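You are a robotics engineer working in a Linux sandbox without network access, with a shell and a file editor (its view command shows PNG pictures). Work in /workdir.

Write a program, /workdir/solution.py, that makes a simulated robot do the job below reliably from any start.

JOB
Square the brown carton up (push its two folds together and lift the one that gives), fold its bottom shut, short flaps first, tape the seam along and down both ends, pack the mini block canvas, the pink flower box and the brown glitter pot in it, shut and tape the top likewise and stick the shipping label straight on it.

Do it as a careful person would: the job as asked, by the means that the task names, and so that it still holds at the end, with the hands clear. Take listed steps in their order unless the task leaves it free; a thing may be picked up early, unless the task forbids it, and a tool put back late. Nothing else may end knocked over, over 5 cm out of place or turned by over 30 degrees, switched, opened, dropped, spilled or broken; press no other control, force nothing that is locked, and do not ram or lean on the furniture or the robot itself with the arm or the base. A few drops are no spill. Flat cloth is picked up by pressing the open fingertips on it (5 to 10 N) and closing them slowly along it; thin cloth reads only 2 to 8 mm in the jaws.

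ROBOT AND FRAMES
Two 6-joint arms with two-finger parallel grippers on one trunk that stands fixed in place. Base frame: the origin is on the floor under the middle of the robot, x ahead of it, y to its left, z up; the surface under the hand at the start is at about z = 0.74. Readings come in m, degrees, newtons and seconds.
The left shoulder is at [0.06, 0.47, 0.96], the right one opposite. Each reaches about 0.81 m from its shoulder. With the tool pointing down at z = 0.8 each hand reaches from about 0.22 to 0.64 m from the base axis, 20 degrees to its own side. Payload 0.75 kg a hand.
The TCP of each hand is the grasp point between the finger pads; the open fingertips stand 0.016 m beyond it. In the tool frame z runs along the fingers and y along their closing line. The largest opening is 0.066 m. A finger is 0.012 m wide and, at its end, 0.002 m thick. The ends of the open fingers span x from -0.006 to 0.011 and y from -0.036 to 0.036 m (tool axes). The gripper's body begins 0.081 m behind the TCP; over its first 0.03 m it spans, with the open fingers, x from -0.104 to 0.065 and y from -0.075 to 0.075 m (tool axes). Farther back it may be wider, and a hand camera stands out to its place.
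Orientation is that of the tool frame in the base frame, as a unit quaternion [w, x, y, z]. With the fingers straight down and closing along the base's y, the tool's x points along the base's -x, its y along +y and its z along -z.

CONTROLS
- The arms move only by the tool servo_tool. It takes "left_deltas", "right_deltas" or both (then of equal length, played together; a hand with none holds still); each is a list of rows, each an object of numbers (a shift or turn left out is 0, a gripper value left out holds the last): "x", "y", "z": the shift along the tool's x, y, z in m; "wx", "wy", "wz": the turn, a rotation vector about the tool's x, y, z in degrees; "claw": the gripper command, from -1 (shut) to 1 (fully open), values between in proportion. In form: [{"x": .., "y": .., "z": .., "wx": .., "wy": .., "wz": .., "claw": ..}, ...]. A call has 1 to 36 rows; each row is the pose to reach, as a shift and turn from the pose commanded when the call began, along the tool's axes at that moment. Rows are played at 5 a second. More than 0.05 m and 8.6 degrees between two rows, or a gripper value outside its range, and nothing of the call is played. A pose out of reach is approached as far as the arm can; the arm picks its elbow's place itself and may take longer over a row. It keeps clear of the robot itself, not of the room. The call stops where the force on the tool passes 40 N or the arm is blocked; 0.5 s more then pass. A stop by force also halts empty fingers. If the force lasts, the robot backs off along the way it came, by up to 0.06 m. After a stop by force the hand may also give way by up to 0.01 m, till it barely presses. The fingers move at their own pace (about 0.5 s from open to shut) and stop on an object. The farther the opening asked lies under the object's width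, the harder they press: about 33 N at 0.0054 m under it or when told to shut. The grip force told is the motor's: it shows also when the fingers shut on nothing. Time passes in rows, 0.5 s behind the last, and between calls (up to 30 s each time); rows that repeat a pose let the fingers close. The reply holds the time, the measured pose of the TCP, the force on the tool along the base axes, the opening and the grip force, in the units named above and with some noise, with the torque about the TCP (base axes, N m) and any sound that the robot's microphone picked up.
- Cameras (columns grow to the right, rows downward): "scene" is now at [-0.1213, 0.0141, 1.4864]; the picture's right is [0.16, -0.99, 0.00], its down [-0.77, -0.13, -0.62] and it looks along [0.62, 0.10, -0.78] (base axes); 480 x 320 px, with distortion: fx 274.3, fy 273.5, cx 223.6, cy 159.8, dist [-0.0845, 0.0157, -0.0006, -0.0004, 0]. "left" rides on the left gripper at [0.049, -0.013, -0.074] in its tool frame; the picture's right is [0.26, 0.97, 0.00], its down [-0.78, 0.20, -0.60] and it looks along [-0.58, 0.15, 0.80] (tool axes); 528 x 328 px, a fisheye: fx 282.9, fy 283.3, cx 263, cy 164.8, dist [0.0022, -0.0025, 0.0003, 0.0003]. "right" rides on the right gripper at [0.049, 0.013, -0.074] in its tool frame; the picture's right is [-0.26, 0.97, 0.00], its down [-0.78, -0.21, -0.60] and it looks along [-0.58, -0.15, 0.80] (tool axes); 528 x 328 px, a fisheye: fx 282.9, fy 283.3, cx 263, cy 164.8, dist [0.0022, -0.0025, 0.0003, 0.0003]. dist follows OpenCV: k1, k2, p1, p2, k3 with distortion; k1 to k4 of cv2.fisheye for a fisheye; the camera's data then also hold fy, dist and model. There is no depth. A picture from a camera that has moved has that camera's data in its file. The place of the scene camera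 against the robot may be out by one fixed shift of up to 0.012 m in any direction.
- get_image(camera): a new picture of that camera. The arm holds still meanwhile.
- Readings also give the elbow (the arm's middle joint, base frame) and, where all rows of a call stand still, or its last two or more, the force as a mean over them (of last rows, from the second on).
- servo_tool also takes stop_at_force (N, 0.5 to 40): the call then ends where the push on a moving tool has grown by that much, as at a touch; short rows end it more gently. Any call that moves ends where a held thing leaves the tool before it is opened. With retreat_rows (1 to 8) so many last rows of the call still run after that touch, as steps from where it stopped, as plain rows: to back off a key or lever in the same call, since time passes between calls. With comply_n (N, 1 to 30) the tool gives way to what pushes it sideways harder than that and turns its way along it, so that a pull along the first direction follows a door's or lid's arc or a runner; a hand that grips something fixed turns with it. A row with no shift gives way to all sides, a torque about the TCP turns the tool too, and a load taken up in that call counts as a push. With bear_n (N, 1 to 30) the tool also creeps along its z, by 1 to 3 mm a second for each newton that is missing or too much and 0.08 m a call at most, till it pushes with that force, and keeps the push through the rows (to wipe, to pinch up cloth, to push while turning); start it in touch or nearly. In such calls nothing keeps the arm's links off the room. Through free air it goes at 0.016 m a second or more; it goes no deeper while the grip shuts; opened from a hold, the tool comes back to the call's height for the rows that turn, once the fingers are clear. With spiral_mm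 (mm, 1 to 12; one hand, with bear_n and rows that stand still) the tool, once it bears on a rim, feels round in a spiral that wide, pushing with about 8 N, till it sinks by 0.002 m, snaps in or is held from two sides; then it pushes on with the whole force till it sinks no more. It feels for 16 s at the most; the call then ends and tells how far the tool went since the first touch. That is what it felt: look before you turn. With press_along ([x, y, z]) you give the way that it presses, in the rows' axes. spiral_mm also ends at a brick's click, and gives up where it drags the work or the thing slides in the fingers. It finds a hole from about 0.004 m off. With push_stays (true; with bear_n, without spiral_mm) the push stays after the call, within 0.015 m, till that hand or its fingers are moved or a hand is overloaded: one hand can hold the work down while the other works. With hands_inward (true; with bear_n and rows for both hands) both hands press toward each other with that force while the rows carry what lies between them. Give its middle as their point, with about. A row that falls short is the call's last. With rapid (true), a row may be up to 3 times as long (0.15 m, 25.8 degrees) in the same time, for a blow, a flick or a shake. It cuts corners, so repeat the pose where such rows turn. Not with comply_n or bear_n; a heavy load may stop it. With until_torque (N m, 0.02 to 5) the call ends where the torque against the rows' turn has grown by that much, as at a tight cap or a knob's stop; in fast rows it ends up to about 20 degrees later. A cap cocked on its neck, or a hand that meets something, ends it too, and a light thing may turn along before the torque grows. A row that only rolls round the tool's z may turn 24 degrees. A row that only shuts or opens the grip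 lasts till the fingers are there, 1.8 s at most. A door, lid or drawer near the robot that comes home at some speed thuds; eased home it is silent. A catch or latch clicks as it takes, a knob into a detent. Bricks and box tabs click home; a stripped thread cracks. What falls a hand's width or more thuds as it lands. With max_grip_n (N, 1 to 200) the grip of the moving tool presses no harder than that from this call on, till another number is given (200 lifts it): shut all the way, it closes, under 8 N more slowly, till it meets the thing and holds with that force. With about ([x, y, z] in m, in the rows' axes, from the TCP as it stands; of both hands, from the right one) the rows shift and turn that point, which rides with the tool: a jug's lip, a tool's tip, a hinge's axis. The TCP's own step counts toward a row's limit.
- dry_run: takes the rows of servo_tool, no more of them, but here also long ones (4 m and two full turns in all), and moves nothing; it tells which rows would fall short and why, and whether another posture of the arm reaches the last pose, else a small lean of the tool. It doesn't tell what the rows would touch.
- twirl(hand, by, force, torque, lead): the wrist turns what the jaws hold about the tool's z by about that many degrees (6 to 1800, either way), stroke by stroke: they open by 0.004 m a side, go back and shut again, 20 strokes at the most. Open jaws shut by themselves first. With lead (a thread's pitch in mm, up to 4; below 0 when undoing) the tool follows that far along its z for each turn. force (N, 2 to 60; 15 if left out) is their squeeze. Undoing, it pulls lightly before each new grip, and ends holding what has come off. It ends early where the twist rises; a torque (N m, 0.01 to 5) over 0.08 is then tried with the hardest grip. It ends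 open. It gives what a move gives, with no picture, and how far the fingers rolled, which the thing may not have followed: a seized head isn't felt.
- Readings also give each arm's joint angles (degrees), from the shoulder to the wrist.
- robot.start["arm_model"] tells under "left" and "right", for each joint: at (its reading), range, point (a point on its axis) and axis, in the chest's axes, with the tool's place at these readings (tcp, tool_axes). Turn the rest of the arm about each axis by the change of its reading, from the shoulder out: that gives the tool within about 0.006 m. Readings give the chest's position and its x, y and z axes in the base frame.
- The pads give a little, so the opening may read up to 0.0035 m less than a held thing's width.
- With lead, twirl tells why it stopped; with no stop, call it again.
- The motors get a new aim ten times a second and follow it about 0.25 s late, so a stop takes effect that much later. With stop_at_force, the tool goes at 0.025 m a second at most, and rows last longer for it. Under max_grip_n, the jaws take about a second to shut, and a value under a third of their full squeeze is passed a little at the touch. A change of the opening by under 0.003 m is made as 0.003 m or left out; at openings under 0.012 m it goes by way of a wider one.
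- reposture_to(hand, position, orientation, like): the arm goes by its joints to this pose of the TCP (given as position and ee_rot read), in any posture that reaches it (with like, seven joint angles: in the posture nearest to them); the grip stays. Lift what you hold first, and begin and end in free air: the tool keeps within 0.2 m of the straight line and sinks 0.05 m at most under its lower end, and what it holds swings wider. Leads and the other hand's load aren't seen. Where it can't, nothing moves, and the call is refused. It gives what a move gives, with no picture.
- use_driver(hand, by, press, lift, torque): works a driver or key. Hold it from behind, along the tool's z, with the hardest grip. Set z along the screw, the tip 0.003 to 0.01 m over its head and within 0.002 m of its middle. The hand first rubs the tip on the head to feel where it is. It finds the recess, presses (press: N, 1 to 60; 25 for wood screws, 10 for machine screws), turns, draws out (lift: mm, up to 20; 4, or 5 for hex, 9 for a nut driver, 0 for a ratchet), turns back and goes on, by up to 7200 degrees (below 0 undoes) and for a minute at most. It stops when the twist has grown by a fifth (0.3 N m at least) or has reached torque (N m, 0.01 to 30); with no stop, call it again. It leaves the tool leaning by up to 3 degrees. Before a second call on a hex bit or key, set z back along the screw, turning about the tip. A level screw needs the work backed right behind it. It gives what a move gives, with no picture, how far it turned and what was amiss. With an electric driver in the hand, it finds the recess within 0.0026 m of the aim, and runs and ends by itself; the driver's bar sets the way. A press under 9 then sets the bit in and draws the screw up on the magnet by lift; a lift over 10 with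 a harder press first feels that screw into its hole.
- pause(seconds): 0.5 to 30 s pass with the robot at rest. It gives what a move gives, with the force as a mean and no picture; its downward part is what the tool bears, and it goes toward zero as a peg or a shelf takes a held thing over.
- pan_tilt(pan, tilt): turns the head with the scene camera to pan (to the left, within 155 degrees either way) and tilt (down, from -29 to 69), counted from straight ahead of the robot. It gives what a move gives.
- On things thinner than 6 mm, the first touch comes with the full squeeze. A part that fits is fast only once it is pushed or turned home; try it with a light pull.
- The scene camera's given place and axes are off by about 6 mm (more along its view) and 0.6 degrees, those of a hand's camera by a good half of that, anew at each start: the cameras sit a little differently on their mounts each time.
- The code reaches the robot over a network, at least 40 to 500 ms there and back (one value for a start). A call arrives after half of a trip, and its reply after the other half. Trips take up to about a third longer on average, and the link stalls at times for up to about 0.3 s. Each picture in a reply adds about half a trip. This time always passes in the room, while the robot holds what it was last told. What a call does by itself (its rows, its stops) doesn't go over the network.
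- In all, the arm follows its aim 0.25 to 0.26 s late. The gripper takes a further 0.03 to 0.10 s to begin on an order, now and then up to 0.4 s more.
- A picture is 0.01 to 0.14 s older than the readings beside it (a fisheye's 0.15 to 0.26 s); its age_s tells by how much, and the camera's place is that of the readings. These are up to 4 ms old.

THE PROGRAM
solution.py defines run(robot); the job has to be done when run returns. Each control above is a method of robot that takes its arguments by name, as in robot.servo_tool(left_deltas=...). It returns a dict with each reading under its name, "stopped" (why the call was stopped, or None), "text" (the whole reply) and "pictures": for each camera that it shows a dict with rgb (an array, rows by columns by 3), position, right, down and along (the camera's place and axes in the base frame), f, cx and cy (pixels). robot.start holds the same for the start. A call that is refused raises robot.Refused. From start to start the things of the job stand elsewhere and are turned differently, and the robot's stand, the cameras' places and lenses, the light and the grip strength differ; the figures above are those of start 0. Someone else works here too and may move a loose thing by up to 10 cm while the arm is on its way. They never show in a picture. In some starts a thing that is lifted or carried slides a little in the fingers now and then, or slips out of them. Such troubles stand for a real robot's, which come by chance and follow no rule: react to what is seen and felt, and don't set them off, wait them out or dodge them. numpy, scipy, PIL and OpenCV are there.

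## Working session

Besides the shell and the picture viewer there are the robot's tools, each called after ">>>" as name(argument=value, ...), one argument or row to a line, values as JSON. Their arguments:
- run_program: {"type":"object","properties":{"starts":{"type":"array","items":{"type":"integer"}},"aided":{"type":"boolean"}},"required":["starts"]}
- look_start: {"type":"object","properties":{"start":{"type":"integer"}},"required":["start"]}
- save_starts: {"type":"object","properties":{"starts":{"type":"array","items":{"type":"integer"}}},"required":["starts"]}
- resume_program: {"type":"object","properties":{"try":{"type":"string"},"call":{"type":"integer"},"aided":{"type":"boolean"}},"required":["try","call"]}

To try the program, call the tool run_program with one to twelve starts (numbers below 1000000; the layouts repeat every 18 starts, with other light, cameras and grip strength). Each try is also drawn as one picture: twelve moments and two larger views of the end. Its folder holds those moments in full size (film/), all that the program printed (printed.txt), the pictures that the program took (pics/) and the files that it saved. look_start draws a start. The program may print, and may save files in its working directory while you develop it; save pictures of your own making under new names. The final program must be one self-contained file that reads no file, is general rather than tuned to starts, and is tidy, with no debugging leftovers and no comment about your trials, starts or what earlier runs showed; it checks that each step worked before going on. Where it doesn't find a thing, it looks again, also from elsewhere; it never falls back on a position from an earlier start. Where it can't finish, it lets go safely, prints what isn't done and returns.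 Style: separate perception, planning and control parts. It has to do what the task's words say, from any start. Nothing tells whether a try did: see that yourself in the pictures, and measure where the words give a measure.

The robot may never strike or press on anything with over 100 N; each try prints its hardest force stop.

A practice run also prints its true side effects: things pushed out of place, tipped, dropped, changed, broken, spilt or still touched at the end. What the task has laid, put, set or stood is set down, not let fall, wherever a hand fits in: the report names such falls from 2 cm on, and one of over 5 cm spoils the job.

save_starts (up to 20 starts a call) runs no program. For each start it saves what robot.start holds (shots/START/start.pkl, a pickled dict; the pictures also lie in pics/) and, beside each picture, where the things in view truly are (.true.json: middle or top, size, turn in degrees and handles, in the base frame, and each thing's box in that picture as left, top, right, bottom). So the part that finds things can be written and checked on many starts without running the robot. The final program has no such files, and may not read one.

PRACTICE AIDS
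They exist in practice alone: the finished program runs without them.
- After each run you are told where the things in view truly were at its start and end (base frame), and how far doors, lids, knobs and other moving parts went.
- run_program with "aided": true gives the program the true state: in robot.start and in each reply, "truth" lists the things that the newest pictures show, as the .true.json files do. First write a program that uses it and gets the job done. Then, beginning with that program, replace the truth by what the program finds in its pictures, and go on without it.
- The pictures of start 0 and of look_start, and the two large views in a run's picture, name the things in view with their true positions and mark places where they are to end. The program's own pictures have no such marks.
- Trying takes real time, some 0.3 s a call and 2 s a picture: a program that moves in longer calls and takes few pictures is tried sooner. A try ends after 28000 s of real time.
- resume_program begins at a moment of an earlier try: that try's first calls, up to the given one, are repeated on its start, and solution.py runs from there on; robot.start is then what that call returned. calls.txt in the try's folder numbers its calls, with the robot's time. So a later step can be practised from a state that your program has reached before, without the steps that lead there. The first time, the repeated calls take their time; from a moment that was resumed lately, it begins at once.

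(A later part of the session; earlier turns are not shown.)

```bash
cd /workdir && cat src/job.py
```

```text
# ======================================================================================
# The job
# ======================================================================================

# Where each hand's camera looks at the flat carton from, and how the hand is rolled, to show the errors of all joints.
CALIBRATION_EYES = {
    "right": [((0.27, -0.40, 1.03), 60), ((0.25, -0.32, 0.98), -60), ((0.24, -0.16, 0.99), 60), ((0.48, -0.21, 1.0), 30),
              ((0.45, -0.15, 1.04), -30), ((0.33, -0.25, 1.1), 0), ((0.42, -0.45, 0.98), 0), ((0.46, -0.45, 0.93), -60)],
    "left": [((0.32, 0.15, 0.99), -60), ((0.39, 0.09, 1.06), -60), ((0.23, 0.04, 1.0), -60), ((0.24, 0.01, 1.03), 60),
             ((0.34, 0.05, 1.0), 0), ((0.51, 0.10, 0.99), 30), ((0.42, 0.10, 0.95), -30), ((0.30, 0.10, 1.12), 90)]}
MIDDLE = vec(0.48, -0.15, TABLE)
TRIES = 5
MISHAPS = Trouble, ValueError, LookupError, cv2.error  # the latter come of pictures that show nothing to work on


class Worker:
    """Looks for things, and takes the hands along plans."""

    def __init__(self, robot):
        self.bot = Bot(robot)
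        self.planner = Planner(self.bot.arms)
        self.table, self.head, self.things, self.pot_fell = {}, np.zeros(6), {}, False

    @property
    def carton(self):
        return self.things[CARTON]

    def note(self, name, thing):
        self.things[name] = thing
        self.planner.things[name] = thing.blocks()
        return thing

    def shot(self, camera):
        view = self.bot.picture(camera)
        if camera in HANDS:
            return Shot(view.on_arm(self.bot.arms[camera]), self.table[camera])
        arms = [self.planner.body(hand, self.bot.posture(hand), self.bot.gap(hand)) for hand in HANDS]
        return Shot(view.moved(self.head), self.table[camera], arms)

    def spot(self, name, shot, span=0.12, turn=24):
        """The thing if the shot shows it, else None."""
        if name == POT and self.pot_fell and shot.view.fisheye:
            thing, score = locate_fallen(shot, self.things[name], span)
        else:
            thing, score = locate(shot, self.things[name], span, turn)
        return self.note(name, thing) if score > 0.3 else None

    def find(self, name, span=0.12, turn=24):
        """Looks for a thing with the head, then with the hands out of the way, then with the hands' cameras."""
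        if self.spot(name, self.shot("scene"), span, turn):
            return self.things[name]
        self.park()
        if self.spot(name, self.shot("scene"), max(span, 0.3), 90):
            return self.things[name]
        for hand, x in itertools.product(HANDS, (0.3, 0.45)):
            pose = looking(hand, vec(x, 0.3 * SIDE[hand] - 0.1, 1.12), at_height(self.things[name].p, TABLE))
            if hand in self.table and self.planner.worth([leg(**{hand: pose})]) > 0:
                self.go(hand, [pose])
                pale = [self.things[other] for other in (LEAFLET, LABEL) if other != name and other in self.planner.things]
                found = self.spot(name, self.shot(hand).without(pale), 0.25, 90)
                self.park(hand)
                if found:
                    return found
        raise Trouble(f"the {name} is nowhere to be seen")

    def sure(self, thing, *rivals):
        """How far the head's picture shows a thing rather than any of its rivals."""
        shot = self.shot("scene").masked(thing.colour)
        return min(favours(shot, thing, rival) for rival in rivals)

    def recognise(self, *cartons):
        """Looks which of these the carton is like now; in doubt it has the side up that it should."""
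        shot, up = self.shot("scene"), self.carton.up
        fits = [locate(shot, carton, 0.12, 32) for carton in cartons]
        return self.note(CARTON, max(fits, key=lambda fit: fit[1] + 0.06 * (up in ("front", "top") and fit[0].up == up))[0])

    def back_off(self, hand, *offsets):
        """Shifts a hand as far as it reaches."""
        with contextlib.suppress(Trouble):
            self.bot.shift(hand, *offsets, step=0.015)

    def lift_out(self):
        """If the right hand reaches down into the carton, takes it straight up out of it."""
        aim, box = self.bot.aim("right"), self.carton.blocks()[0]
        if aim.R[2, 2] < -0.85 and box.distance(aim.p[None])[0] < 0:
            if not len(self.planner.load["right"]):
                self.bot.grip("right", OPEN)
            self.back_off("right", Z * (corners(box)[:, 2].max() + 0.06 - aim.p[2]))

    def let_go(self):
        """Takes the empty hands off whatever they touch, and parks them."""
        hands = [hand for hand in HANDS if not len(self.planner.load[hand])]
        for hand in hands:
            if self.planner.clearance(hand, [self.bot.posture(hand)], OPEN) < 0.015:
                back = -self.bot.aim(hand).R[:, 2] * 0.03
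                self.back_off(hand, back + Z * 0.005, back + Z * 0.06)
        self.park(*hands)

    def go(self, hand, poses):
        """Takes the hand round all things to the first of the poses, in a posture that suits the others too."""
        bot, planner = self.bot, self.planner
        end, gap = planner.track(hand, poses, bot.posture(hand)).joints[0], poses[0].gap
        other = planner.body(OTHER[hand], bot.posture(OTHER[hand]), OPEN)
        bot.mind_wrist(hand)
        for again in range(6 if bot.arms[hand].margin(end) > -2 else 0):
            why = bot.travel(hand, planner.route(hand, bot.posture(hand), end, OPEN if gap is None else gap, other), gap)
            if not why and np.abs(bot.readings(hand) + bot.arms[hand].offset - end).max() < 8:
                return
            bot.resync(hand)
            if again % 2 and not bot.now["stopped"] and planner.clearance(hand, [bot.posture(hand), end], OPEN) > 0.06:
                with contextlib.suppress(Trouble):
                    bot.swing_to(hand, end)
        raise Trouble(f"the {hand} hand does not get to {np.round(poses[0].p, 2)}")

    def park(self, *hands):
        for hand in hands or HANDS:
            if np.linalg.norm(self.bot.aim(hand).p - HOME[hand].p) > 0.01:
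                self.go(hand, [HOME[hand]])

    def approach(self, plan):
        for hand, poses in joined(plan).items():
            self.go(hand, poses)

    def follow(self, plan, **options):
        """Takes the hands through the legs of a plan."""
        for ways, pace in plan:
            why = self.bot.move(**ways, **pace, **options)
            if why:
                raise Trouble(f"a hand was stopped ({why})")

    def choose(self, options, make, ignore=()):
        """The plan for the best of the options."""
        value, arguments = self.planner.best(options, make, ignore)
        if value < -0.5:
            raise Trouble("the hands have no room or no reach for it")
        return arguments

    def begin(self, name, make):
        """Brings the hands to the start of the plan make(thing), and returns the plan unless the thing has moved meanwhile."""
        for _ in range(4):
            old = self.find(name)
            self.approach(make(old))
            thing = self.spot(name, self.shot("scene")) or old
            if moved(old, thing) < 0.012:
                return make(thing)
            self.park()
        raise Trouble(f"the {name} keeps moving")


class Job(Worker):
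    """The steps of the job; each ends with a check that it has worked."""

    def __init__(self, robot):
        super().__init__(robot)
        self.slip = self.gun_home = self.taken = self.label_skew = None
        self.gape = self.drift = self.sidestep = self.pry = 0.0
        self.failures, self.shown = 0, {}

    def attempt(self, step, *arguments):
        """Does a step, and again after a failure, from hands that are empty and clear."""
        for self.failures in range(TRIES):
            try:
                return step(*arguments)
            except MISHAPS as trouble:
                last = trouble
                self.recover()
        raise last

    @property
    def aside(self):
        """Once a step has failed twice, it is aimed a little to either side."""
        return (0, 0, 0.007, -0.007, 0)[self.failures]

    def recover(self):
        for action in (self.withdraw_gun, self.lift_out, self.put_item_back, self.let_go, self.put_gun_back, self.park,
                       lambda: self.find(CARTON, 0.25, 56)):
            with contextlib.suppress(*MISHAPS):
                action()

    def look_round(self):
        """Finds the things on the table, and how the arms and the cameras are off."""
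        self.bot.call("pan_tilt", pan=-10, tilt=48)
        self.planner.things["unseen"] = [Block.spanning((0.62, -1, 0), (1, 1, 1.0)), Block.spanning((0, -1, 0), (1, 1, 0.84))]
        self.park()
        self.table["scene"] = table_colour([self.bot.picture("scene")])
        self.things = {CARTON: Flat(MIDDLE, 90), GUN: Gun.lying(MIDDLE - Y * 0.33, 0),
                       LABEL: Label(at_height(MIDDLE + Y * 0.3, Label.FED), 0), LEAFLET: Leaflet(MIDDLE + X * 0.18, 0)}
        self.things.update({name: Item(MIDDLE + Y * 0.25, 0, name) for name in ITEMS})
        self.spot(LEAFLET, self.shot("scene"), 0.22, 32)
        self.calibrate()
        shot = self.shot("scene")
        self.spot(LEAFLET, shot)
        for name in (GUN, LABEL) + ITEMS:
            if not self.spot(name, shot, 0.3, 90 if name in ITEMS else 60):
                self.find(name, 0.4, 90)
        del self.planner.things["unseen"]

    def calibrate(self):
        for _ in range(3):
            flat, views = self.find(CARTON, 0.26, 60), {hand: [] for hand in HANDS}
            for hand, eyes in CALIBRATION_EYES.items():
                for eye, roll in eyes:
                    pose = looking(hand, vec(*eye), flat.p, roll)
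                    if self.planner.worth([leg(**{hand: pose})], ("unseen",)) > 0:
                        self.go(hand, [pose])
                        views[hand].append(self.bot.picture(hand))
                self.park(hand)
                self.table[hand] = table_colour(views[hand])
            scene = Shot(self.bot.picture("scene"), self.table["scene"])
            if moved(flat, self.find(CARTON)) < 0.005:
                shots = {hand: [Shot(view, self.table[hand]) for view in views[hand]] for hand in HANDS}
                arms, head, fit = calibrate(flat, scene, shots)
                if fit > 0.55:
                    self.bot.arms.update(arms)
                    self.head = head
                    return
        raise Trouble("the cameras' pictures do not agree")

    def make_room(self):
        """Moves things that are in the way, and slides the flat carton to where both hands get at its folds."""
        if crowded(self.find(GUN, turn=60)):
            self.take_gun()
            self.put_gun_back()
        for _ in range(4):
            flat = self.find(CARTON)
            goal, room = clearing(self.planner, flat, [self.find(name, turn=90) for name in ITEMS])
            blocking = [self.things[name] for name in ITEMS if leeway(self.things[name], *room) < 0.008]
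            for item in sorted(blocking, key=lambda item: -item.p[1]):
                self.move_item("left", item.name, [(cost, p, yaw) for cost, p, yaw in OUT_OF_THE_WAY
                                                   if leeway(item._replace(p=p, yaw=yaw), *room) > 0.025])
            if moved(flat, goal) > 0.01:
                self.drag_carton(goal)
            elif not blocking:
                return

    def drag_carton(self, goal):
        """One hand hardly turns the carton as it slides it, so for a turn both take part if they can."""
        turn = abs(wrap(goal.yaw - self.carton.yaw))
        options = [(lean / 100 + 0.5 * (turn > 12), lean, {"right": 0.0}) for lean in (0, 6, 12)]
        if turn > 12 and isinstance(self.carton, Flat):
            options += [(0, 12, {"left": spot, "right": spot - 0.23}) for spot in (0.13, 0.155)]
        how = self.choose(options, lambda *how: dragging(self.carton, goal, *how), (CARTON, "table"))
        self.follow(self.begin(CARTON, lambda carton: dragging(carton, goal, *how))[1:])
        self.note(CARTON, goal)
        self.park()
        self.find(CARTON)

    def take_item(self, hand, name, how_for):
        """Grips an item; how_for(item) tells how, and that is returned."""
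        for _ in range(4):
            old = self.find(name, turn=90)
            how = how_for(old)
            self.approach(picking(hand, old, *how))
            item = self.spot(name, self.shot(hand), 0.035, 12)
            if item and item.tipped == old.tipped and moved(old, item) < 0.02:
                self.follow(picking(hand, item, *how)[1:])
                self.bot.grip(hand, 0.0, 7, item.squeeze)
                if self.holds(hand, item):
                    grasp = grasp_of(item, *how)._replace(gap=None)
                    self.taken = hand, item, grasp
                    self.planner.load[hand] = (corners(item.blocks()[0]) - grasp.p) @ grasp.R
                    del self.planner.things[name]
                    return how
                self.release(hand)
            self.park(hand)
        raise Trouble(f"the {hand} hand gets no hold of the {name}")

    def holds(self, hand, item):
        return abs(self.bot.gap(hand) + 0.002 - item.size[1]) < 0.007

    def release(self, hand, rise=0.07):
        self.taken, self.planner.load[hand] = None, np.zeros((0, 3))
        self.bot.grip(hand, OPEN, 4)
        self.bot.shift(hand, Z * rise, step=0.018)

    def put_item_back(self):
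        """If a hand was stopped with an item, sets that down where it was taken."""
        if self.taken:
            hand, item, grasp = self.taken
            self.bot.call("pause", seconds=1.0)
            if self.bot.gap(hand) > 0.02:
                self.go(hand, [shifted(grasp, Z * 0.048)])
                self.follow([leg(**{hand: grasp}, step=0.012, hold=2)])
            elif item.name == POT:
                self.pot_fell = True
            self.note(item.name, item)
            self.release(hand)

    def move_item(self, hand, name, places):
        goals = []

        def how_for(item):
            value, (goal, *how) = moving(self.planner, hand, item, places)
            if value < -0.5:
                raise Trouble(f"the {hand} hand has no room or no reach for the {name}")
            goals.append(goal)
            return how

        how = self.take_item(hand, name, how_for)
        self.follow(carrying(hand, self.things[name], goals[-1], *how))
        self.note(name, goals[-1])
        self.release(hand)
        self.park(hand)

    def square(self):
        """Squares the carton up. After a failure it is first pressed flat again, and the right fold is met higher or lower."""
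        if self.failures:
            self.gape = max(self.gape, 0.0022 * (self.carton.angle > 0))
            self.drag_carton(Flat(at_height(self.carton.p + Y * 0.03 * sin(self.carton.angle), TABLE), self.carton.yaw))
        self.make_room()
        gape = self.gape + (0, 0.0007, -0.0007, 0.002, 0)[self.failures]
< truncated lines 312-468 >
...     if gun and moved(old, gun) < 0.02:
                self.gun_home = self.gun_home or gun
                gun = gun.nudged(gun.R[:, 0] * ((old.p - gun.p) @ gun.R[:, 0] / 2 + 0.003))
                self.follow(taking_gun(gun)[1:])
                self.bot.shift("right", Z * np.clip((self.bot.now["right_ft_force"][2] - 8) / 2500, 0, 0.003))
                self.bot.grip("right", 0.0, 4)
                self.carry_gun(np.zeros(3))
                stopped = self.bot.shift("right", Z * 0.035, step=0.012, hold=1)
                self.look_at_gun()
                if not stopped and self.slip[0] < 0.009 and self.has_gun(self.shot("right")):
                    return
                self.lay_gun(gun)
            self.park("right")
        raise Trouble("the right hand gets no hold of the tape gun")

    def lay_gun(self, place):
        if self.bot.gap("right") > 0.01:
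            self.approach(laying_down(place, *self.slip))
            self.look_at_gun()
            plan = laying_down(place, *self.slip)
            self.follow(plan[:2])
            self.carry_gun(None)
            self.follow(plan[2:], despite=SPRINGING)
            self.note(GUN, place)
        self.carry_gun(None)
        self.note(GUN, self.things[GUN])
        self.bot.grip("right", 0.053, 3)
        self.back_off("right", Z * 0.1)

    def withdraw_gun(self):
        """If the hand was stopped with the gun at the carton, draws it off until the tape tears; the other holds on."""
        if self.slip is not None:
            s, z = self.roller()
            if abs(s) < END + 0.04 and -0.08 < z < 0.03:
                if not self.bot.push["left"].any():
                    with contextlib.suppress(Trouble):
                        self.follow(pressing_corner(self.carton))
                out = self.carton.along * np.sign(s)
                for by in (out * 0.03 * (z < 0), Z * (max(0.0, -z) + 0.06), Z * 0.03 - out * 0.13):
                    self.back_off("right", by)

    def put_gun_back(self):
        """Lays the gun where it lay; while the carton has yet to be turned over, no nearer to it than leaves room for that."""
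        if self.slip is None:
            return
        aside = np.clip(self.gun_home.p[1] + 0.5, 0, 0.08) if self.carton.up != "top" else 0.0
        place = self.gun_home.nudged((0, -aside, 0))
        for _ in range(3):
            if self.slip is not None:
                self.lay_gun(place)
            self.park("right")
            gun = self.find(GUN, turn=60)
            if apart(gun.p, place.p) < 0.03 and abs(wrap(gun.yaw - place.yaw)) < 18:
                return
            self.take_gun()
        raise Trouble("the tape gun is not back in its place")

    def roll(self, places, step=0.006):
        """Takes the gun's roller through places; returns what was heard meanwhile."""
        self.bot.listen()
        aimed = self.carton._replace(p=self.carton.at(0, self.sidestep - self.drift, 0))
        poses = [rolling(aimed, Gun.held(*self.slip, self.pry), *place) for place in places]
        self.follow([leg(right=poses, step=step, turn=4, hold=2)])
        return self.bot.listen()

    def gun_at(self, pose):
        return Gun.held(*self.slip, self.pry).placed(pose.p, pose.R)

    def roller(self):
        """How far along the seam and above the lid the gun's roller is, going by the arm's readings."""
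        p = self.gun_at(self.bot.where("right")).at(Gun.ROLLER) - self.carton.at(0, 0, LID)
        return p @ self.carton.along, p[2]

    def steer(self):
        """Looks how far across the seam the roller is from where it is aimed, to allow for that from now on."""
        shot = self.shot("right")
        if self.roller()[1] > 0 and not self.has_gun(shot):
            raise Trouble("the tape gun has slipped in the hand")
        aimed = (self.gun_at(self.bot.aim("right")).at(Gun.ROLLER) - self.carton.p) @ np.cross(self.carton.along, Z)
        seen = off_seam(shot, self.carton, self.gun_at(self.bot.where("right")))
        self.drift += np.clip(seen - aimed - self.drift, -0.012, 0.012)

    def roll_up(self):
        """Presses the roller on the right end until tape is heard to come off, and rolls up step by step.

        Where the gun gives, the hand follows up to keep its push.
        """
        self.roll(TAPE_WAY["come"], 0.015)
        heard = ""
        for way in ("touch", "insist", "climb"):
            for s, *rest in TAPE_WAY[way]:
                if way != "insist" or "rip" not in heard:
                    heard += self.roll([(s + np.clip(ROLLED + self.roller()[0] - 0.008, 0, 0.008), *rest)])
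        if (self.bot.where("right").p - self.bot.aim("right").p) @ self.carton.along > 0.025:
            raise Trouble("the carton gives way to the tape gun")

    def start_strip(self):
        """Rolls up the right end and onto the lid; again, more to one side, unless the tape is heard to run over the edge."""
        for self.sidestep in (0.0, -0.007, 0.007):
            self.roll_up()
            heard = self.roll(TAPE_WAY["mount"])
            if "rip" in heard and "snap" not in heard:
                return
            self.roll(TAPE_WAY["hover"][-1:], 0.015)
            self.steer()
        raise Trouble("the tape does not stick")

    def roll_along(self, places, gap):
        """Rolls along the seam. Where the gun hangs back, it opens the jaws wider than their gap at rest."""
        self.pry = -np.clip((self.bot.gap("right") - gap - 0.0003) * Gun.PRYING, 0, 7)
        self.steer()
        self.roll(places)

    def roll_down(self):
        """Rolls down the left end step by step. Where the gun pries the jaws, the hand rolls against it to keep its push.

        That is done again until tape is heard to come off all the way, and from lower if the roller hung on the edge.
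        """
        options = [(0, 18), (0.1, 22), (0.3, 26), (0.5, 30), (0.8, 34)]
        way = descent(*self.choose(options, lambda tilt: taping(self.carton, self.slip, tilt), (CARTON,)))
        self.pry = top = 0.0
        for again in range(4):
            if again:
                self.roll([(way[0][0], self.roller()[1], *way[0][2:])])
            places = [(s, min(z, top), *rest) for s, z, *rest in way]
            self.roll(places[:3])
            heard = ""
            for place in places[3:]:
                self.pry = np.clip(self.pry + np.clip((ROLLED - self.roller()[0]) / 0.0016, -2, 6), 0, MOST_PRY)
                heard += self.roll([place])
            if self.roller()[1] > -0.033:
                top = places[2][1] - 0.007
            elif again and "rip" in heard:
                return
            self.steer()

    def lay_tape(self):
        """Rolls tape up the right end, along the seam and down the left end, while the left hand holds the carton."""
        if moved(self.carton, self.find(CARTON)) > 0.03:
            raise Trouble("the carton has moved under the hand")
        self.approach(taping(self.carton, self.slip))
        self.pry = self.drift = self.sidestep = 0.0
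        self.roll(TAPE_WAY["hover"], 0.015)
        gap = self.bot.gap("right")
        self.look_at_gun()
        self.steer()
        self.start_strip()
        self.bot.shift("left", Z * 0.03 + self.carton.along * 0.015, step=0.01)
        self.follow([leg(left=holding_corner(self.carton, 0.03))])
        for place in TAPE_WAY["cross"]:
            self.roll_along([place], gap)
        self.look_at_gun()
        self.follow(pressing_corner(self.carton))
        self.roll_along(TAPE_WAY["round"], gap)
        self.roll_down()
        self.cut_tape()
        self.back_off("left", Z * 0.025 + self.carton.along * 0.02)
        self.park("left")

    def cut_tape(self):
        """Raises the gun's handle until its blade is heard to cut, and takes the gun away."""
        with contextlib.suppress(Trouble):
            for place in TAPE_WAY["cut"]:
                if "snap" in self.roll([place]):
                    break
        self.pry = self.drift = self.sidestep = 0.0
        self.roll(TAPE_WAY["leave"], 0.015)

    def is_taped(self):
        """Whether the flaps stay shut, and tape shows all along the seam and on both ends."""
        carton, across = self.find(CARTON), np.cross(self.carton.along, Z)
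        shot = self.shot("scene")
        found = [taped(shot, np.array([carton.at(s, 0, LID) for s in np.linspace(-0.1, 0.1, 11)]), across)]
        options = [(abs(far - 0.14) + abs(high - 0.06), far, high) for far in (0.14, 0.11, 0.17) for high in (0.06, 0.1, 0.14)]
        for hand in HANDS:
            self.approach(at_tails(carton, hand, *self.choose(options, lambda *how: at_tails(carton, hand, *how))))
            tail = np.array([carton.at(SIDE[hand] * END, 0, LID - z) for z in np.arange(0.012, 0.08, 0.006)])
            found.append(taped(self.shot(hand), tail, across))
            self.park(hand)
        length = 7 if self.failures < 2 else 5
        return found[0].min() > 0.2 and all(tail[:2].min() > 0.35 and tail[:length].min() > 0.13 for tail in found[1:])

    def tape(self):
        self.straighten(TAPING)
        self.hold_shut()
        self.take_gun()
        self.lay_tape()
        self.put_gun_back()
        if not self.is_taped():
            raise Trouble("the tape is not all on")

    def is_packed(self, name):
        """Whether the right hand's camera sees more of an item's colour in the carton than before."""
        carton = self.find(CARTON)
        self.approach(over_opening(carton))
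        shot = self.shot("right")
        self.park("right")
        shown = {item: area_inside(shot, carton, self.things[item].colour) for item in ITEMS}
        packed = shown[name] > self.shown.get(name, 0.0) + 0.0011
        if packed:
            self.shown = shown
        return packed

    def free_item(self, name):
        """If the left hand has no room at an item, moves its nearest neighbour away; and takes it off the carton's place."""
        item, things = self.find(name, turn=90), self.planner.things
        if self.planner.best(grasp_options(item), lambda *how: picking("left", item, *how), (name,))[0] < 0.1:
            neighbours = [other for other in (CARTON, *ITEMS) if other != name and other in things]
            nearest = min(neighbours, key=lambda other: nearness(item.blocks(), things[other]))
            if nearest == CARTON:
                self.shift_carton("top", away_from(item))
            else:
                self.move_item("left", nearest, OUT_OF_THE_WAY)
        if nearness(item.blocks(), WORK_ROOM) < 0:
            self.move_item("left", name, OUT_OF_THE_WAY)

    def pack(self, name):
        """The left hand passes an item on by way of the table, and the right one sets it into the carton."""
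        def how_for(item):
            turn = 15 - item.yaw if item.round else 180 * round((15 - item.yaw) / 180)
            return self.choose([(0, turn, STOWING_LEAN)], lambda *how: picking("right", item, *how), ITEMS)

        if self.failures:
            if self.is_packed(name):
                self.planner.things.pop(name, None)
                return
            self.free_item(name)
        self.straighten(PACKING)
        for other in ITEMS:
            if other != name and other in self.planner.things and nearness(self.find(other, turn=90).blocks(), RELAY_ROOM) < 0:
                self.move_item("left", other, OUT_OF_THE_WAY)
        self.move_item("left", name, relays(self.planner, self.things[name]))
        self.take_item("right", name, how_for)
        start = self.bot.aim("right")
        self.follow([leg(right=shifted(start, Z * 0.04), step=0.012),
                     leg(right=start._replace(p=at_height(start.p, self.carton.p[2] + LEGS + 0.06)))])
        plan = stowing(self.find(CARTON), self.things[name], self.aside)
        self.follow(plan)
        self.release("right", (plan[0].ways["right"][0].p - self.bot.aim("right").p)[2])
        if not self.is_packed(name):
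            raise Trouble(f"the {name} is not seen in the carton")

    def grip_label(self, skew):
        """Grips the label's free end; less far in if the jaws have caught the feeder's edge as well."""
        self.follow(self.begin(LABEL, lambda label: taking_label(label, skew))[1:2])
        for bite in LABEL_BITES:
            self.follow(taking_label(self.things[LABEL], skew, bite)[2:3], despite=SPRINGING)
            self.bot.grip("left", 0.0, 4)
            if self.bot.gap("left") < 0.0022:
                return self.things[LABEL]
            self.bot.grip("left", 0.018)
        raise Trouble("the jaws do not get the label alone")

    def take_label(self):
        self.straighten(LABELLING)
        label = self.find(LABEL)
        skew, = self.choose([(k / 10, -7.5 * k) for k in range(6)], lambda skew: taking_label(label, skew), (LABEL,))
        label = self.grip_label(skew)
        self.follow(taking_label(label, skew)[3:], despite=SPRINGING)
        if locate(self.shot("scene"), label, 0.02, 8)[1] > 0.3:
            raise Trouble("the label is still on its feeder")
        hanging = [heading(label.yaw) * far + heading(label.yaw + 90) * side - Z * sag
                   for side in (-0.04, 0.04) for far, sag in ((0.05, 0.03), (0.1, 0.0), (0.08, 0.07))]
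        self.label_skew, self.planner.load["left"] = skew, np.array(hanging) @ self.bot.aim("left").R

    def stick_label(self):
        if self.label_skew is not None:
            plan = self.begin(CARTON, lambda carton: labelling(label_on(carton), self.label_skew))
            self.label_skew, self.planner.load["left"] = None, np.zeros((0, 3))
            self.follow(plan, despite=SPRINGING)
        self.park()
        carton = self.find(CARTON)
        self.note(LABEL, label_on(carton))
        label = self.spot(LABEL, self.shot("scene"), 0.04, 20)
        if not label or abs(wrap(label.yaw - carton.yaw)) > 6:
            raise Trouble("the label is not seen straight on the carton")

    def steps(self):
        """Each step: what it is called, its method and its arguments."""
        def shutting(end):
            return [(f"fold the short {end} flaps", self.fold_short_flaps), (f"fold the long {end} flaps", self.fold_long_flaps),
                    (f"tape the {end}", self.tape)]

        return [("find the things", self.look_round), ("square the carton up", self.square),
                ("stand it bottom up", self.turn_up, "bottom"), *shutting("bottom"), ("turn it over", self.turn_up, "top"),
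                *((f"pack the {name}", self.pack, name) for name in ITEMS), *shutting("top"),
                ("take the label", self.take_label), ("stick the label on", self.stick_label)]


def run(robot):
    job = Job(robot)
    steps = job.steps()
    for k, (_, *step) in enumerate(steps):
        try:
            job.attempt(*step)
        except MISHAPS as trouble:
            print(f"Stopped, because {trouble}. Not done: " + ", ".join(words for words, *_ in steps[k:]) + ".")
            return
    print("The job is done.")
```

```bash
cd /workdir && sed -n 308,472p src/job.py
```

```text
            self.gape = max(self.gape, 0.0022 * (self.carton.angle > 0))
            self.drag_carton(Flat(at_height(self.carton.p + Y * 0.03 * sin(self.carton.angle), TABLE), self.carton.yaw))
        self.make_room()
        gape = self.gape + (0, 0.0007, -0.0007, 0.002, 0)[self.failures]
        options = [(abs(spot) * 3 + k / 10, spot, SQUARING_GOAL + by)
                   for spot in (0, 0.02, -0.02, 0.035, -0.035) for k, by in enumerate((ZERO, Y * 0.015, -Y * 0.012, -X * 0.015))]
        spot, goal = self.choose(options, lambda *how: squaring(self.carton, *how), ("table", CARTON))
        plan, flat = self.begin(CARTON, lambda flat: squaring(flat, spot, goal, gape=gape)), self.carton
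        try:
            self.follow(plan[:1])
            lifts = [self.feel_table(hand, plan[1].ways[hand][0]) for hand in HANDS]
            self.open_up(flat, squaring(flat, spot, goal, lifts, gape)[2:])
            self.note(CARTON, Carton.opened(goal, 90, 88))
        finally:
            self.let_go()
            self.recognise(flat, *(Carton.opened(goal, 90, angle) for angle in range(15, 101, 8)))
        if self.carton.angle < 68:
            raise Trouble("the carton does not stay square")

    def open_up(self, flat, plan):
        try:
            self.follow(plan[:3], despite=STRAINING)
            if self.sure(Carton.opened(flat.fold, flat.yaw, 30), tilted(flat, 12), flat) < 0.1:
                raise Trouble("the right fold does not give")
            self.follow(plan[3:], despite=STRAINING)
        except Trouble:
            self.back_off("left", Z * 0.005, heading(flat.yaw) * 0.04 + Z * 0.05)
            self.follow(unhooking(self.bot.aim("right"), flat.yaw), despite=SPRINGING)
            raise

    def feel_table(self, hand, pose):
        """How much higher than reckoned the table is for a hand that should just touch it in this pose."""
        self.follow([leg(**{hand: shifted(pose, Z * 0.01)}, step=0.012, hold=2)])
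        force = self.bot.now[hand + "_ft_force"][2]
        for z in np.arange(0.006, -0.012, -0.002):
            self.follow([leg(**{hand: shifted(pose, Z * z)}, hold=1)])
            rise = self.bot.now[hand + "_ft_force"][2] - max(force, 3)
            if rise > 7:
                return max(self.bot.where(hand).p[2] - pose.p[2], z + rise / 4500)
        raise Trouble(f"the {hand} hand does not feel the table")

    def shift_carton(self, up, site, least=-0.5):
        """Lifts the carton by its ends and sets it down at a site, with that side up; not if that is worth less than least."""
        carton = self.find(CARTON)
        value, (goal, *how) = best_hug(self.planner, carton, up, site)
        if value < least:
            return False
        plan = self.begin(CARTON, lambda carton: hugging(carton, goal, *how))
        try:
            self.follow(plan)
            self.note(CARTON, goal)
        finally:
            self.let_go()
            self.recognise(goal, carton._replace(angle=90))
        return True

    def turn_over(self):
        """Gives the carton a quarter turn; if the hands hardly reach for that, they first bring it to a better place."""
        up = NEXT_UP[self.carton.up]
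        site = LYING if up == "front" else FOLDING
        if self.shift_carton(up, site, 0.2):
            return
        if up == "front":
            self.shift_carton("bottom", FOLDING)
        elif apart(self.carton.p, LYING_SPOT) > 0.04:
            self.drag_carton(Carton.resting(LYING_SPOT, 92, self.carton.up, self.carton.angle, self.carton.flaps))
        if not self.shift_carton(up, site):
            raise Trouble("the hands have no room or no reach to turn the carton over")

    def turn_up(self, up):
        for _ in range(5):
            if self.carton.up != up:
                self.turn_over()
        if self.carton.up != up:
            raise Trouble("the carton does not turn over")

    def straighten(self, site):
        """Brings the carton to a site, which also squares it, unless it stands square and well placed there already."""
        carton = self.find(CARTON)
        astray = min(apart(carton.p, place) for place in site.places) > 0.04
        if astray or abs(carton.angle - 90) > 5 or suitability(self.planner, carton, site) < 0.35:
            self.shift_carton(carton.up, site)

    def short_flaps(self):
        return dict(zip(HANDS, self.carton.flaps[self.carton.upper, "short"]))

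    def note_short_flap(self, side, angle):
        return self.note(CARTON, self.carton.folded("short", *{**self.short_flaps(), side: angle}.values()))

    def push_short_flap(self, side):
        """Pushes a short flap in; where it jams, the carton shears or slides instead."""
        self.follow(self.begin(CARTON, lambda carton: folding_short(carton, side)), despite=SPRINGING)
        old = self.note_short_flap(side, 45)
        carton = self.recognise(*(old._replace(angle=angle) for angle in ((60, 75, 90, 105, 120) if old.limp else [90])))
        if moved(old, carton) > 0.04 or abs(carton.angle - 89) > 5:
            self.note_short_flap(side, 0)
            raise Trouble(f"the {side} short flap does not give")
        self.note(CARTON, carton._replace(angle=90))
        self.note_short_flap(side, 55)

    def fold_short_flaps(self):
        """Pushes each short flap in and creases it, unless that has been done."""
        self.straighten(FOLDING)
        for side in HANDS:
            if self.short_flaps()[side] < 50:
                self.push_short_flap(side)
        self.park("left")
        for side in reversed(HANDS):
            if self.short_flaps()[side] < 90:
                self.follow(self.begin(CARTON, lambda carton: creasing(carton, SIDE[side]))[1:], despite=SPRINGING)
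                self.note_short_flap(side, 96)
        self.park()
        carton, shot = self.find(CARTON), self.shot("scene")
        angles = [short_flap_angle(shot, carton, SIDE[side]) for side in HANDS]
        if min(angles) < 85 and self.failures < 2:
            self.note(CARTON, carton.folded("short", *angles))
            raise Trouble("a short flap does not stay folded")

    def fold_long_flaps(self):
        self.straighten(TAPING)
        self.follow(self.begin(CARTON, folding_long)[1:], despite=SPRINGING)
        old = self.note(CARTON, self.carton.folded("long", 48, 48))
        self.park()
        carton = self.find(CARTON)
        doubt = 0.3 * (moved(old, carton) > 0.03)
        if self.sure(carton, carton.folded("long", 0, 48), carton.folded("long", 0, 0)) < doubt:
            self.note(CARTON, carton.folded("long", 0, 0))
            raise Trouble("the long flaps are not folded in")

    def hold_shut(self):
        self.follow(self.begin(CARTON, pressing_shut))
        if self.bot.where("left").p[2] - self.bot.aim("left").p[2] > 0.01:
            raise Trouble("the long flaps do not go down")
        self.note(CARTON, self.carton.folded("long", 90, 90))

    def carry_gun(self, slip):
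        """Takes note of how the gun has slipped in the right hand, or with None that it has left it."""
        self.slip = slip
        if slip is None:
            self.bot.bear("right")
            self.planner.load["right"] = np.zeros((0, 3))
        else:
            held = Gun.held(*slip)
            self.bot.bear("right", Gun.WEIGHT, held.at(Gun.CENTRE), held.at(Gun.ROLLER))
            self.planner.load["right"] = np.vstack([block.points(0.03) for block in held.blocks()])
            self.planner.things.pop(GUN, None)

    def look_at_gun(self):
        """Looks how the gun lies in the hand."""
        self.carry_gun(gun_slip(self.shot("scene"), self.bot.where("right"), self.slip))

    def has_gun(self, shot):
        """Whether the gun lies in the hand so that it can be worked with."""
        return self.slip[1] < 8 and seated(shot, self.bot.where("right"))

    def take_gun(self):
        for _ in range(5):
            old = self.find(GUN, turn=60)
            self.approach(taking_gun(old))
            gun = self.spot(GUN, self.shot("right"), 0.035, 12)
            if gun and moved(old, gun) < 0.02:
                self.gun_home = self.gun_home or gun
                gun = gun.nudged(gun.R[:, 0] * ((old.p - gun.p) @ gun.R[:, 0] / 2 + 0.003))
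                self.follow(taking_gun(gun)[1:])
                self.bot.shift("right", Z * np.clip((self.bot.now["right_ft_force"][2] - 8) / 2500, 0, 0.003))
```

```bash
cd /workdir && grep -n "^def \|^[A-Z_]* =" src/ways.py | head -100 && cat t_st.py
```

```text
8:def dragging(thing, goal, lean, spots):
28:def at_fold(hand, fold, yaw, inward, z, lean, wider=0.0):
35:def squaring(flat, spot, goal, lifts=(0.0, 0.0), gape=0.0):
66:def unhooking(pose, yaw):
75:NEXT_UP = {"back": "bottom", "bottom": "front", "front": "top"}
77:GRIPS = {"bottom": (0.035, 0), "front": (0, 0.033), "top": (0.03, 0.04)}
80:def hugging(carton, goal, left_pitch=6, right_pitch=13):
109:def righting(carton):
113:def at_tails(carton, hand, far, high):
119:def over_opening(carton):
124:def on_flap(out, hinge, angle, radius, off):
130:def pushing_flap(out, hinge, angle, radius, lean, off=0.002, force=0.0):
137:def flap_force(angle):
141:def counter_force(angle):
146:def folding_short(carton, hand):
173:def pinching(carton, side, gap, z):
179:def creasing(carton, side):
191:def folding_long(carton):
217:def folding(carton):
221:def holding_shut(carton, z, force=0.0):
226:def holding_corner(carton, z, force=0.0):
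231:def pressing_shut(carton):
236:def pressing_corner(carton):
240:def grasp_of(item, turn, lean, tilt=0.0):
247:def before(grasp, back=0.1):
252:def picking(hand, item, *how):
258:def carrying(hand, item, goal, *how):
265:STOWING_LEAN = 12
267:BEDS = {"mini block canvas": (24, 0.012), "pink flower box": (-14, 0.012), "brown glitter pot": (-14, 0.044)}
270:def stowing(carton, item, aside=0.0):
289:def holding_gun(held, gun):
295:def taking_gun(gun):
301:def rolling(carton, held, s, z, tilt, along=0.0, up=0.0, n=0.0, twist=0.0):
312:ROLLED = END + 0.012  # where the roller is when it touches an end wall
313:MOST_PRY = 18
314:TAPE_WAY = {  # arguments for rolling
329:def descent(tilt):
335:def taping(carton, slip, tilt=26):
342:def sealing(carton):
347:def laying_down(gun, slide, droop, turn):
355:LABEL_BITES = 0.016, 0.011, 0.006, 0.001
358:def taking_label(label, skew, bite=LABEL_BITES[0]):
367:def label_on(carton):
372:def labelling(label, skew=0):
403:FOLDING = Site(list(itertools.product((0.385, 0.4), (-0.185, -0.17), (98, 95, 101))), [folding])
404:TAPING = Site(list(itertools.product((0.382,), (-0.205, -0.192, -0.218), (113, 110, 116))), [folding_long, sealing])
405:LYING = Site(list(itertools.product((0.42, 0.405), (-0.185, -0.17, -0.155), (94, 90, 98))), [righting])
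406:PACKING = Site(FOLDING.places, [lambda carton, name=name: stowing(carton, Item(ZERO, 0, name)) for name in ITEMS[:2]])
407:LABELLING = Site(TAPING.places + FOLDING.places, [lambda carton: labelling(label_on(carton))])
408:OUT_OF_THE_WAY = [(apart((x, y), (0.36, 0.14)), vec(x, y, TABLE), yaw) for x in (0.34, 0.38, 0.42, 0.46)
410:RELAY_ROOM = [Block.spanning((0.28, -0.04, TABLE), (0.40, 0.07, 1.0))]
411:WORK_ROOM = [Block.spanning((0.25, -0.32, TABLE), (0.55, -0.015, 1.0)),
415:def nearness(blocks, others):
420:def moved(old, new):
425:def leeway(item, swept, hand):
430:def crowded(gun):
436:def clearing(planner, flat, items):
465:def suitability(planner, carton, site):
469:def away_from(item):
477:def best_hug(planner, carton, up, site):
486:def grasp_options(item, turns=(0, 180)):
492:def moving(planner, hand, item, places):
511:def relays(planner, item):
import pickle,os,sys
os.system('cd /workdir; cat src/base.py src/things.py src/sight.py src/route.py src/ways.py src/bot.py src/job.py > /tmp/sol.py'); sys.path.insert(0,'/tmp')
from sol import *
import sol as S
np.set_printoptions(precision=3,suppress=True,linewidth=200)
def load(run,tag):
    d=pickle.load(open(f'/workdir/runs/{run}/state_{tag}.pkl','rb'))
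    W={n:getattr(S,v[1])(*v[2]) for n,v in d['vars']['things'].items()}
    pl=Planner({h:Arm(h,e) for h,e in d['arms'].items()})
    for n,t in W.items():
        if n in d['obst']: pl.things[n]=t.blocks()
    return W,pl
def why(pl,plan,ignore=(),hands=HANDS):
    o=''
    for h,P in joined(plan).items():
        if h not in hands: continue
        t=pl.track(h,P); J=np.array(t.joints); a=pl.arms[h]
        m=np.minimum(J-a.offset-a.LOW,a.HIGH-J+a.offset); i,k=np.unravel_index(m.argmin(),m.shape)
        c={n:[pl.clearance(h,[q],P[0].gap or .02,[m for m in pl.things if m!=n]) for q in J] for n in pl.things if n not in ignore}; n=min(c,key=lambda n:min(c[n]))
        o+=f' | {h[0]} m{t.margin:.0f} j{k}={J[i,k]:.0f}@{i/len(J):.2f} c{min(c[n])*1000:.0f} {n[-6:]}@{np.argmin(c[n])/len(J):.2f}'
    return o
```

```bash
cd /workdir && sed -n 217,239p src/ways.py && sed -n 289,354p src/ways.py && sed -n 400,408p src/ways.py && sed -n 463,485p src/ways.py && sed -n 20,100p src/route.py
```

```text
def folding(carton):
    return folding_short(carton, "left") + folding_short(carton, "right")


def holding_shut(carton, z, force=0.0):
    """The left hand's open fingers astride the seam, so far from the left end that the gun does not tip the carton."""
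    return tip_at(carton.at(0.048, 0, LID + z), tool(min(carton.yaw + 180, 277), 52), (0.0065, 0, 0.016), OPEN, -Z * force)


def holding_corner(carton, z, force=0.0):
    """The left hand's shut fingers on the far left corner, where the gun can pass them."""
    return tip_at(carton.at(0.065, 0.062, LID + z), tool(carton.yaw + 145, 60), (0.0065, 0, 0.014), 0.0, -Z * force)


def pressing_shut(carton):
    return [leg(left=holding_shut(carton, 0.1)), leg(left=holding_shut(carton, 0.055)),
            leg(left=[holding_shut(carton, 0.02, 5), holding_shut(carton, 0, 13)], step=0.008, hold=2)]


def pressing_corner(carton):
    return [leg(left=[holding_corner(carton, 0), holding_corner(carton, 0, 16)], step=0.008, hold=2)]


def holding_gun(held, gun):
    """The pose of the hand that has the gun so in its fingers, for the gun to be in that place."""
    R = gun.R @ held.R.T
    return Pose(gun.p - R @ held.p, R)


def taking_gun(gun):
    grasp = holding_gun(Gun.held(), gun)._replace(gap=0.053)
    return [leg(right=before(grasp, 0.12)._replace(gap=OPEN)), leg(right=shifted(grasp, Z * 0.045), hold=1),
            leg(right=grasp, step=0.012, hold=2)]


def rolling(carton, held, s, z, tilt, along=0.0, up=0.0, n=0.0, twist=0.0):
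    """The gun's roller at s along the seam, n across it and z above the lid, its handle raised by tilt, pushing along and up.

    A twist about the vertical keeps the gun's side plate off the carton's edge.
    """
    level = np.column_stack([-carton.along, Z, np.cross(Z, carton.along)])
    R = rot(Z, twist) @ level @ rot(Z, -tilt)
    pose = holding_gun(held, Gun(carton.at(s, n, LID + z) - R @ Gun.ROLLER, R))
    return pose._replace(push=carton.along * along + Z * up)


ROLLED = END + 0.012  # where the roller is when it touches an end wall
MOST_PRY = 18
TAPE_WAY = {  # arguments for rolling
    "hover": [(-0.15, 0.06, 70), (-0.085, 0.035, 70)],
    "come": [(-0.16, 0.03, 74, 0, 0, 0, -3), (-0.15, -0.053, 77, 0, 0, -0.003, -6)],
    "touch": [(-ROLLED, -0.053, 77, force, 0, -0.003, -6) for force in (0, 6)],
    "insist": [(-ROLLED, -0.053, 78, 7, 0, -0.003, twist) for twist in (-7, -10)],
    "climb": [(-ROLLED, z, 77, 6, 1.5, n, twist)
              for z, n, twist in ((-0.05, -0.005, -6), (-0.042, -0.007, -6), (-0.03, -0.009, -4), (-0.018, -0.011, -2))],
    "mount": [(-ROLLED, -0.005, 74, 5, 3, -0.011), (-ROLLED, 0.022, 72, 0, 3, -0.009), (-0.108, 0.022, 68, 1, 0, -0.007),
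              (-0.106, 0.012, 68, 1, -7, -0.006), (-0.062, 0.012, 68, 2, -7, -0.006)],
    "cross": [(0.02, 0.012, 68, 2, -7, -0.004), (0.085, 0.012, 66, 2, -7, -0.003)],
    "round": [(0.108, 0.012, 62, 2, -6, -0.003), (0.112, 0.013, 58, 2, -1, -0.003), (0.138, 0.01, 42, 1, 0, -0.002)],
    "cut": [(ROLLED, z, tilt, -7, 0, 0.003) for z, tilt in ((-0.052, 36), (-0.05, 44), (-0.048, 50), (-0.044, 56))],
    "leave": [(0.155, -0.04, 45, 0, 0, -0.006), (0.17, 0.04, 70, 0, 0, -0.006), (0.05, 0.1, 70), (-0.12, 0.06, 65)]}


def descent(tilt):
    """The way down the left end. The lower the gun's handle is, the harder the jaws can press its roller on."""
    return [(0.14, -0.016, tilt + 4, 0, 0, 0.001), (ROLLED, -0.018, tilt, 0, 0, 0.001),
            *((ROLLED, z, tilt, -5, 0, 0.002) for z in (-0.018, -0.018, -0.021, -0.029, -0.037, -0.045, -0.052))]


def taping(carton, slip, tilt=26):
    """The gun's whole way. It goes down the left end twice, the second time with the jaws pried."""
    *coming, cut, leave = TAPE_WAY.values()
    ways = [(way, 0) for way in coming] + [(descent(tilt), 0), (descent(tilt), MOST_PRY), (cut, 0), (leave, 0)]
    return [leg(right=[rolling(carton, Gun.held(*slip, pry), *place) for place in way]) for way, pry in ways]


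def sealing(carton):
    """What the hands have to reach while the seam is taped."""
    return [leg(left=[holding_shut(carton, 0), holding_corner(carton, 0)])] + taping(carton, ZERO)


def laying_down(gun, slide, droop, turn):
    """The gun is set down; if its nose has sunk, that touches first and the table raises it."""
    pose = holding_gun(Gun.held(slide, 0, turn), gun)
    rise = 0.2 * sin(max(0.0, droop))
    return [leg(right=shifted(pose, Z * (rise + 0.05))), leg(right=shifted(pose, Z * (rise + 0.015)), step=0.015),
            leg(right=pose, step=0.006, hold=2)]


SQUARING_GOAL, LYING_SPOT = vec(0.40, -0.06, TABLE), vec(0.41, -0.18, TABLE)
# Places for the carton (x, y and yaw), and the plans that the hands have to reach there.
Site = namedtuple("Site", "places plans")
FOLDING = Site(list(itertools.product((0.385, 0.4), (-0.185, -0.17), (98, 95, 101))), [folding])
TAPING = Site(list(itertools.product((0.382,), (-0.205, -0.192, -0.218), (113, 110, 116))), [folding_long, sealing])
LYING = Site(list(itertools.product((0.42, 0.405), (-0.185, -0.17, -0.155), (94, 90, 98))), [righting])
PACKING = Site(FOLDING.places, [lambda carton, name=name: stowing(carton, Item(ZERO, 0, name)) for name in ITEMS[:2]])
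LABELLING = Site(TAPING.places + FOLDING.places, [lambda carton: labelling(label_on(carton))])
OUT_OF_THE_WAY = [(apart((x, y), (0.36, 0.14)), vec(x, y, TABLE), yaw) for x in (0.34, 0.38, 0.42, 0.46)


def suitability(planner, carton, site):
    return min((planner.worth(make(carton), (CARTON,)) for make in site.plans), default=1.0)


def away_from(item):
    """Places for the upright carton that leave room to take an item, the roomiest first."""
    def room(place):
        return nearness(item.blocks(), Carton.resting(vec(*place[:2], 0), place[2], "top").blocks())

    return Site(sorted(itertools.product((0.385, 0.42), (-0.24, -0.225, -0.21), (85, 98, 111)), key=room, reverse=True)[:9], [])


def best_hug(planner, carton, up, site):
    """How best to set the carton down at a site, with that side up: the worth, and the arguments for hugging."""
    goals = [Carton.resting(vec(x, y, 0), yaw, up, 90, carton.flaps) for x, y, yaw in site.places]
    costs = [k / 50 - min(0.6, suitability(planner, goal, site)) for k, goal in enumerate(goals)]
    options = [(cost - min(costs) + (left + right - 16) / 25, goal, left, right)
               for cost, goal in zip(costs, goals) for left in (6, 14)[:1 + (up == carton.up)] for right in (10, 13, 16)]
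    return planner.best(options, lambda *how: hugging(carton, *how), (CARTON,))




def leg(left=None, right=None, **pace):
    return Leg({hand: way if isinstance(way, list) else [way] for hand, way in zip(HANDS, (left, right)) if way}, pace)


def both(way_of, **pace):
    return leg(way_of("left"), way_of("right"), **pace)


def joined(plan):
    ways = {hand: [pose for part in plan for pose in part.ways.get(hand, [])] for hand in HANDS}
    return {hand: poses for hand, poses in ways.items() if poses}


def looking(hand, eye, target, roll=0.0):
    """The pose in which the hand's camera is at eye and has the target just beyond the fingertips."""
    d = unit(target - eye)
    sight = unit(vec(-0.42, 0.14 * SIDE[hand], 0.9))
    R = tool(bearing(d), math.degrees(math.acos(-d[2])), roll) @ rot(np.cross(sight, Z), math.degrees(math.acos(sight[2])))
    return tip_at(eye, R, (0.049, -0.013 * SIDE[hand], -0.074), OPEN)


def joint_line(start, end, count=41):
    """A line between two postures on which the forearm rolls only while the wrist is bent."""
    t = np.linspace(0, 1, count)
    line = start + (end - start) * t[:, None]
    if np.abs(line[:, 4]).max() < 20 and abs(end[3] - start[3]) > 10:
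        line[:, 4] += np.copysign(25, line[count // 2, 4]) * np.sin(np.pi * t)
    rolled = np.cumsum(np.clip(np.abs(line[:, 4]) - 6, 0.01, 20) * (t > 0))
    lag = (rolled / rolled[-1] - t) * (end[3] - start[3])
    line[:, 3] += lag
    line[:, 5] = np.clip(line[:, 5] - lag, -172, 172)
    line[[0, -1]] = start, end
    return line


class Planner:
    """Knows what stands where, and judges ways for the hands by their reach and their clearance."""

    def __init__(self, arms):
        self.arms = arms
        self.load = {hand: np.zeros((0, 3)) for hand in HANDS}
        self.things = {"table": [Block.spanning((0, -2, 0), (2, 2, TABLE))],
                       "platform": [Block.spanning((-1, -2, 0), (0.2, 2, 0.83))]}

    def blocks(self, ignore=()):
        return [block for name, blocks in self.things.items() if name not in ignore for block in blocks]

    def room(self, points, ignore=()):
        return min(block.distance(points).min() for block in self.blocks(ignore))

    def body(self, hand, q, gap):
        """Points of the hand, its load and the arm, and how thick they are there."""
        p, R, joints, _ = self.arms[hand].chain(q)
        finger = FINGER + Y * gap / 2
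        points = p + np.vstack([PALM, finger, finger * (1, -1, 1), self.load[hand]]) @ R.T
        links = np.vstack([np.linspace(joints[3], joints[2], 8), np.linspace(joints[2], joints[1], 8)[1:5]])
        return np.vstack([points, links]), np.r_[np.zeros(len(points)), np.full(len(links), 0.035)]

    def clearance(self, hand, line, gaps, ignore=(), other=None):
        """How near the arm comes to things, and to the other arm if its body is given, along a line of postures."""
        bodies = [self.body(hand, q, gap) for q, gap in zip(line, np.broadcast_to(gaps, len(line)))]
        points, thick = np.vstack([b[0] for b in bodies]), np.concatenate([b[1] for b in bodies])
        least = min((block.distance(points) - thick).min() for block in self.blocks(ignore))
        if other is not None:
            least = min(least, (cdist(points, other[0]) - thick[:, None] - other[1]).min() - 0.012)
        return least

    def track(self, hand, poses, now=None, ignore=None):
        """The better posture for passing through the poses; things are minded, but for the ignored, if any are named."""
        arm, tracks = self.arms[hand], []
        gap, places, gaps = OPEN, [], []
        for a, b in zip(poses[:1] + poses, poses):
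            gap, n = gap if b.gap is None else b.gap, pieces(a, b, 0.02, 5)
            places += [between(a, b, (k + 1) / n) for k in range(n)]
            gaps += [gap] * n
        first = arm.ik(*places[0])
        for q in (first, arm.flipped(first)):
            line, margin = [], 1e3
            for place in places:
```

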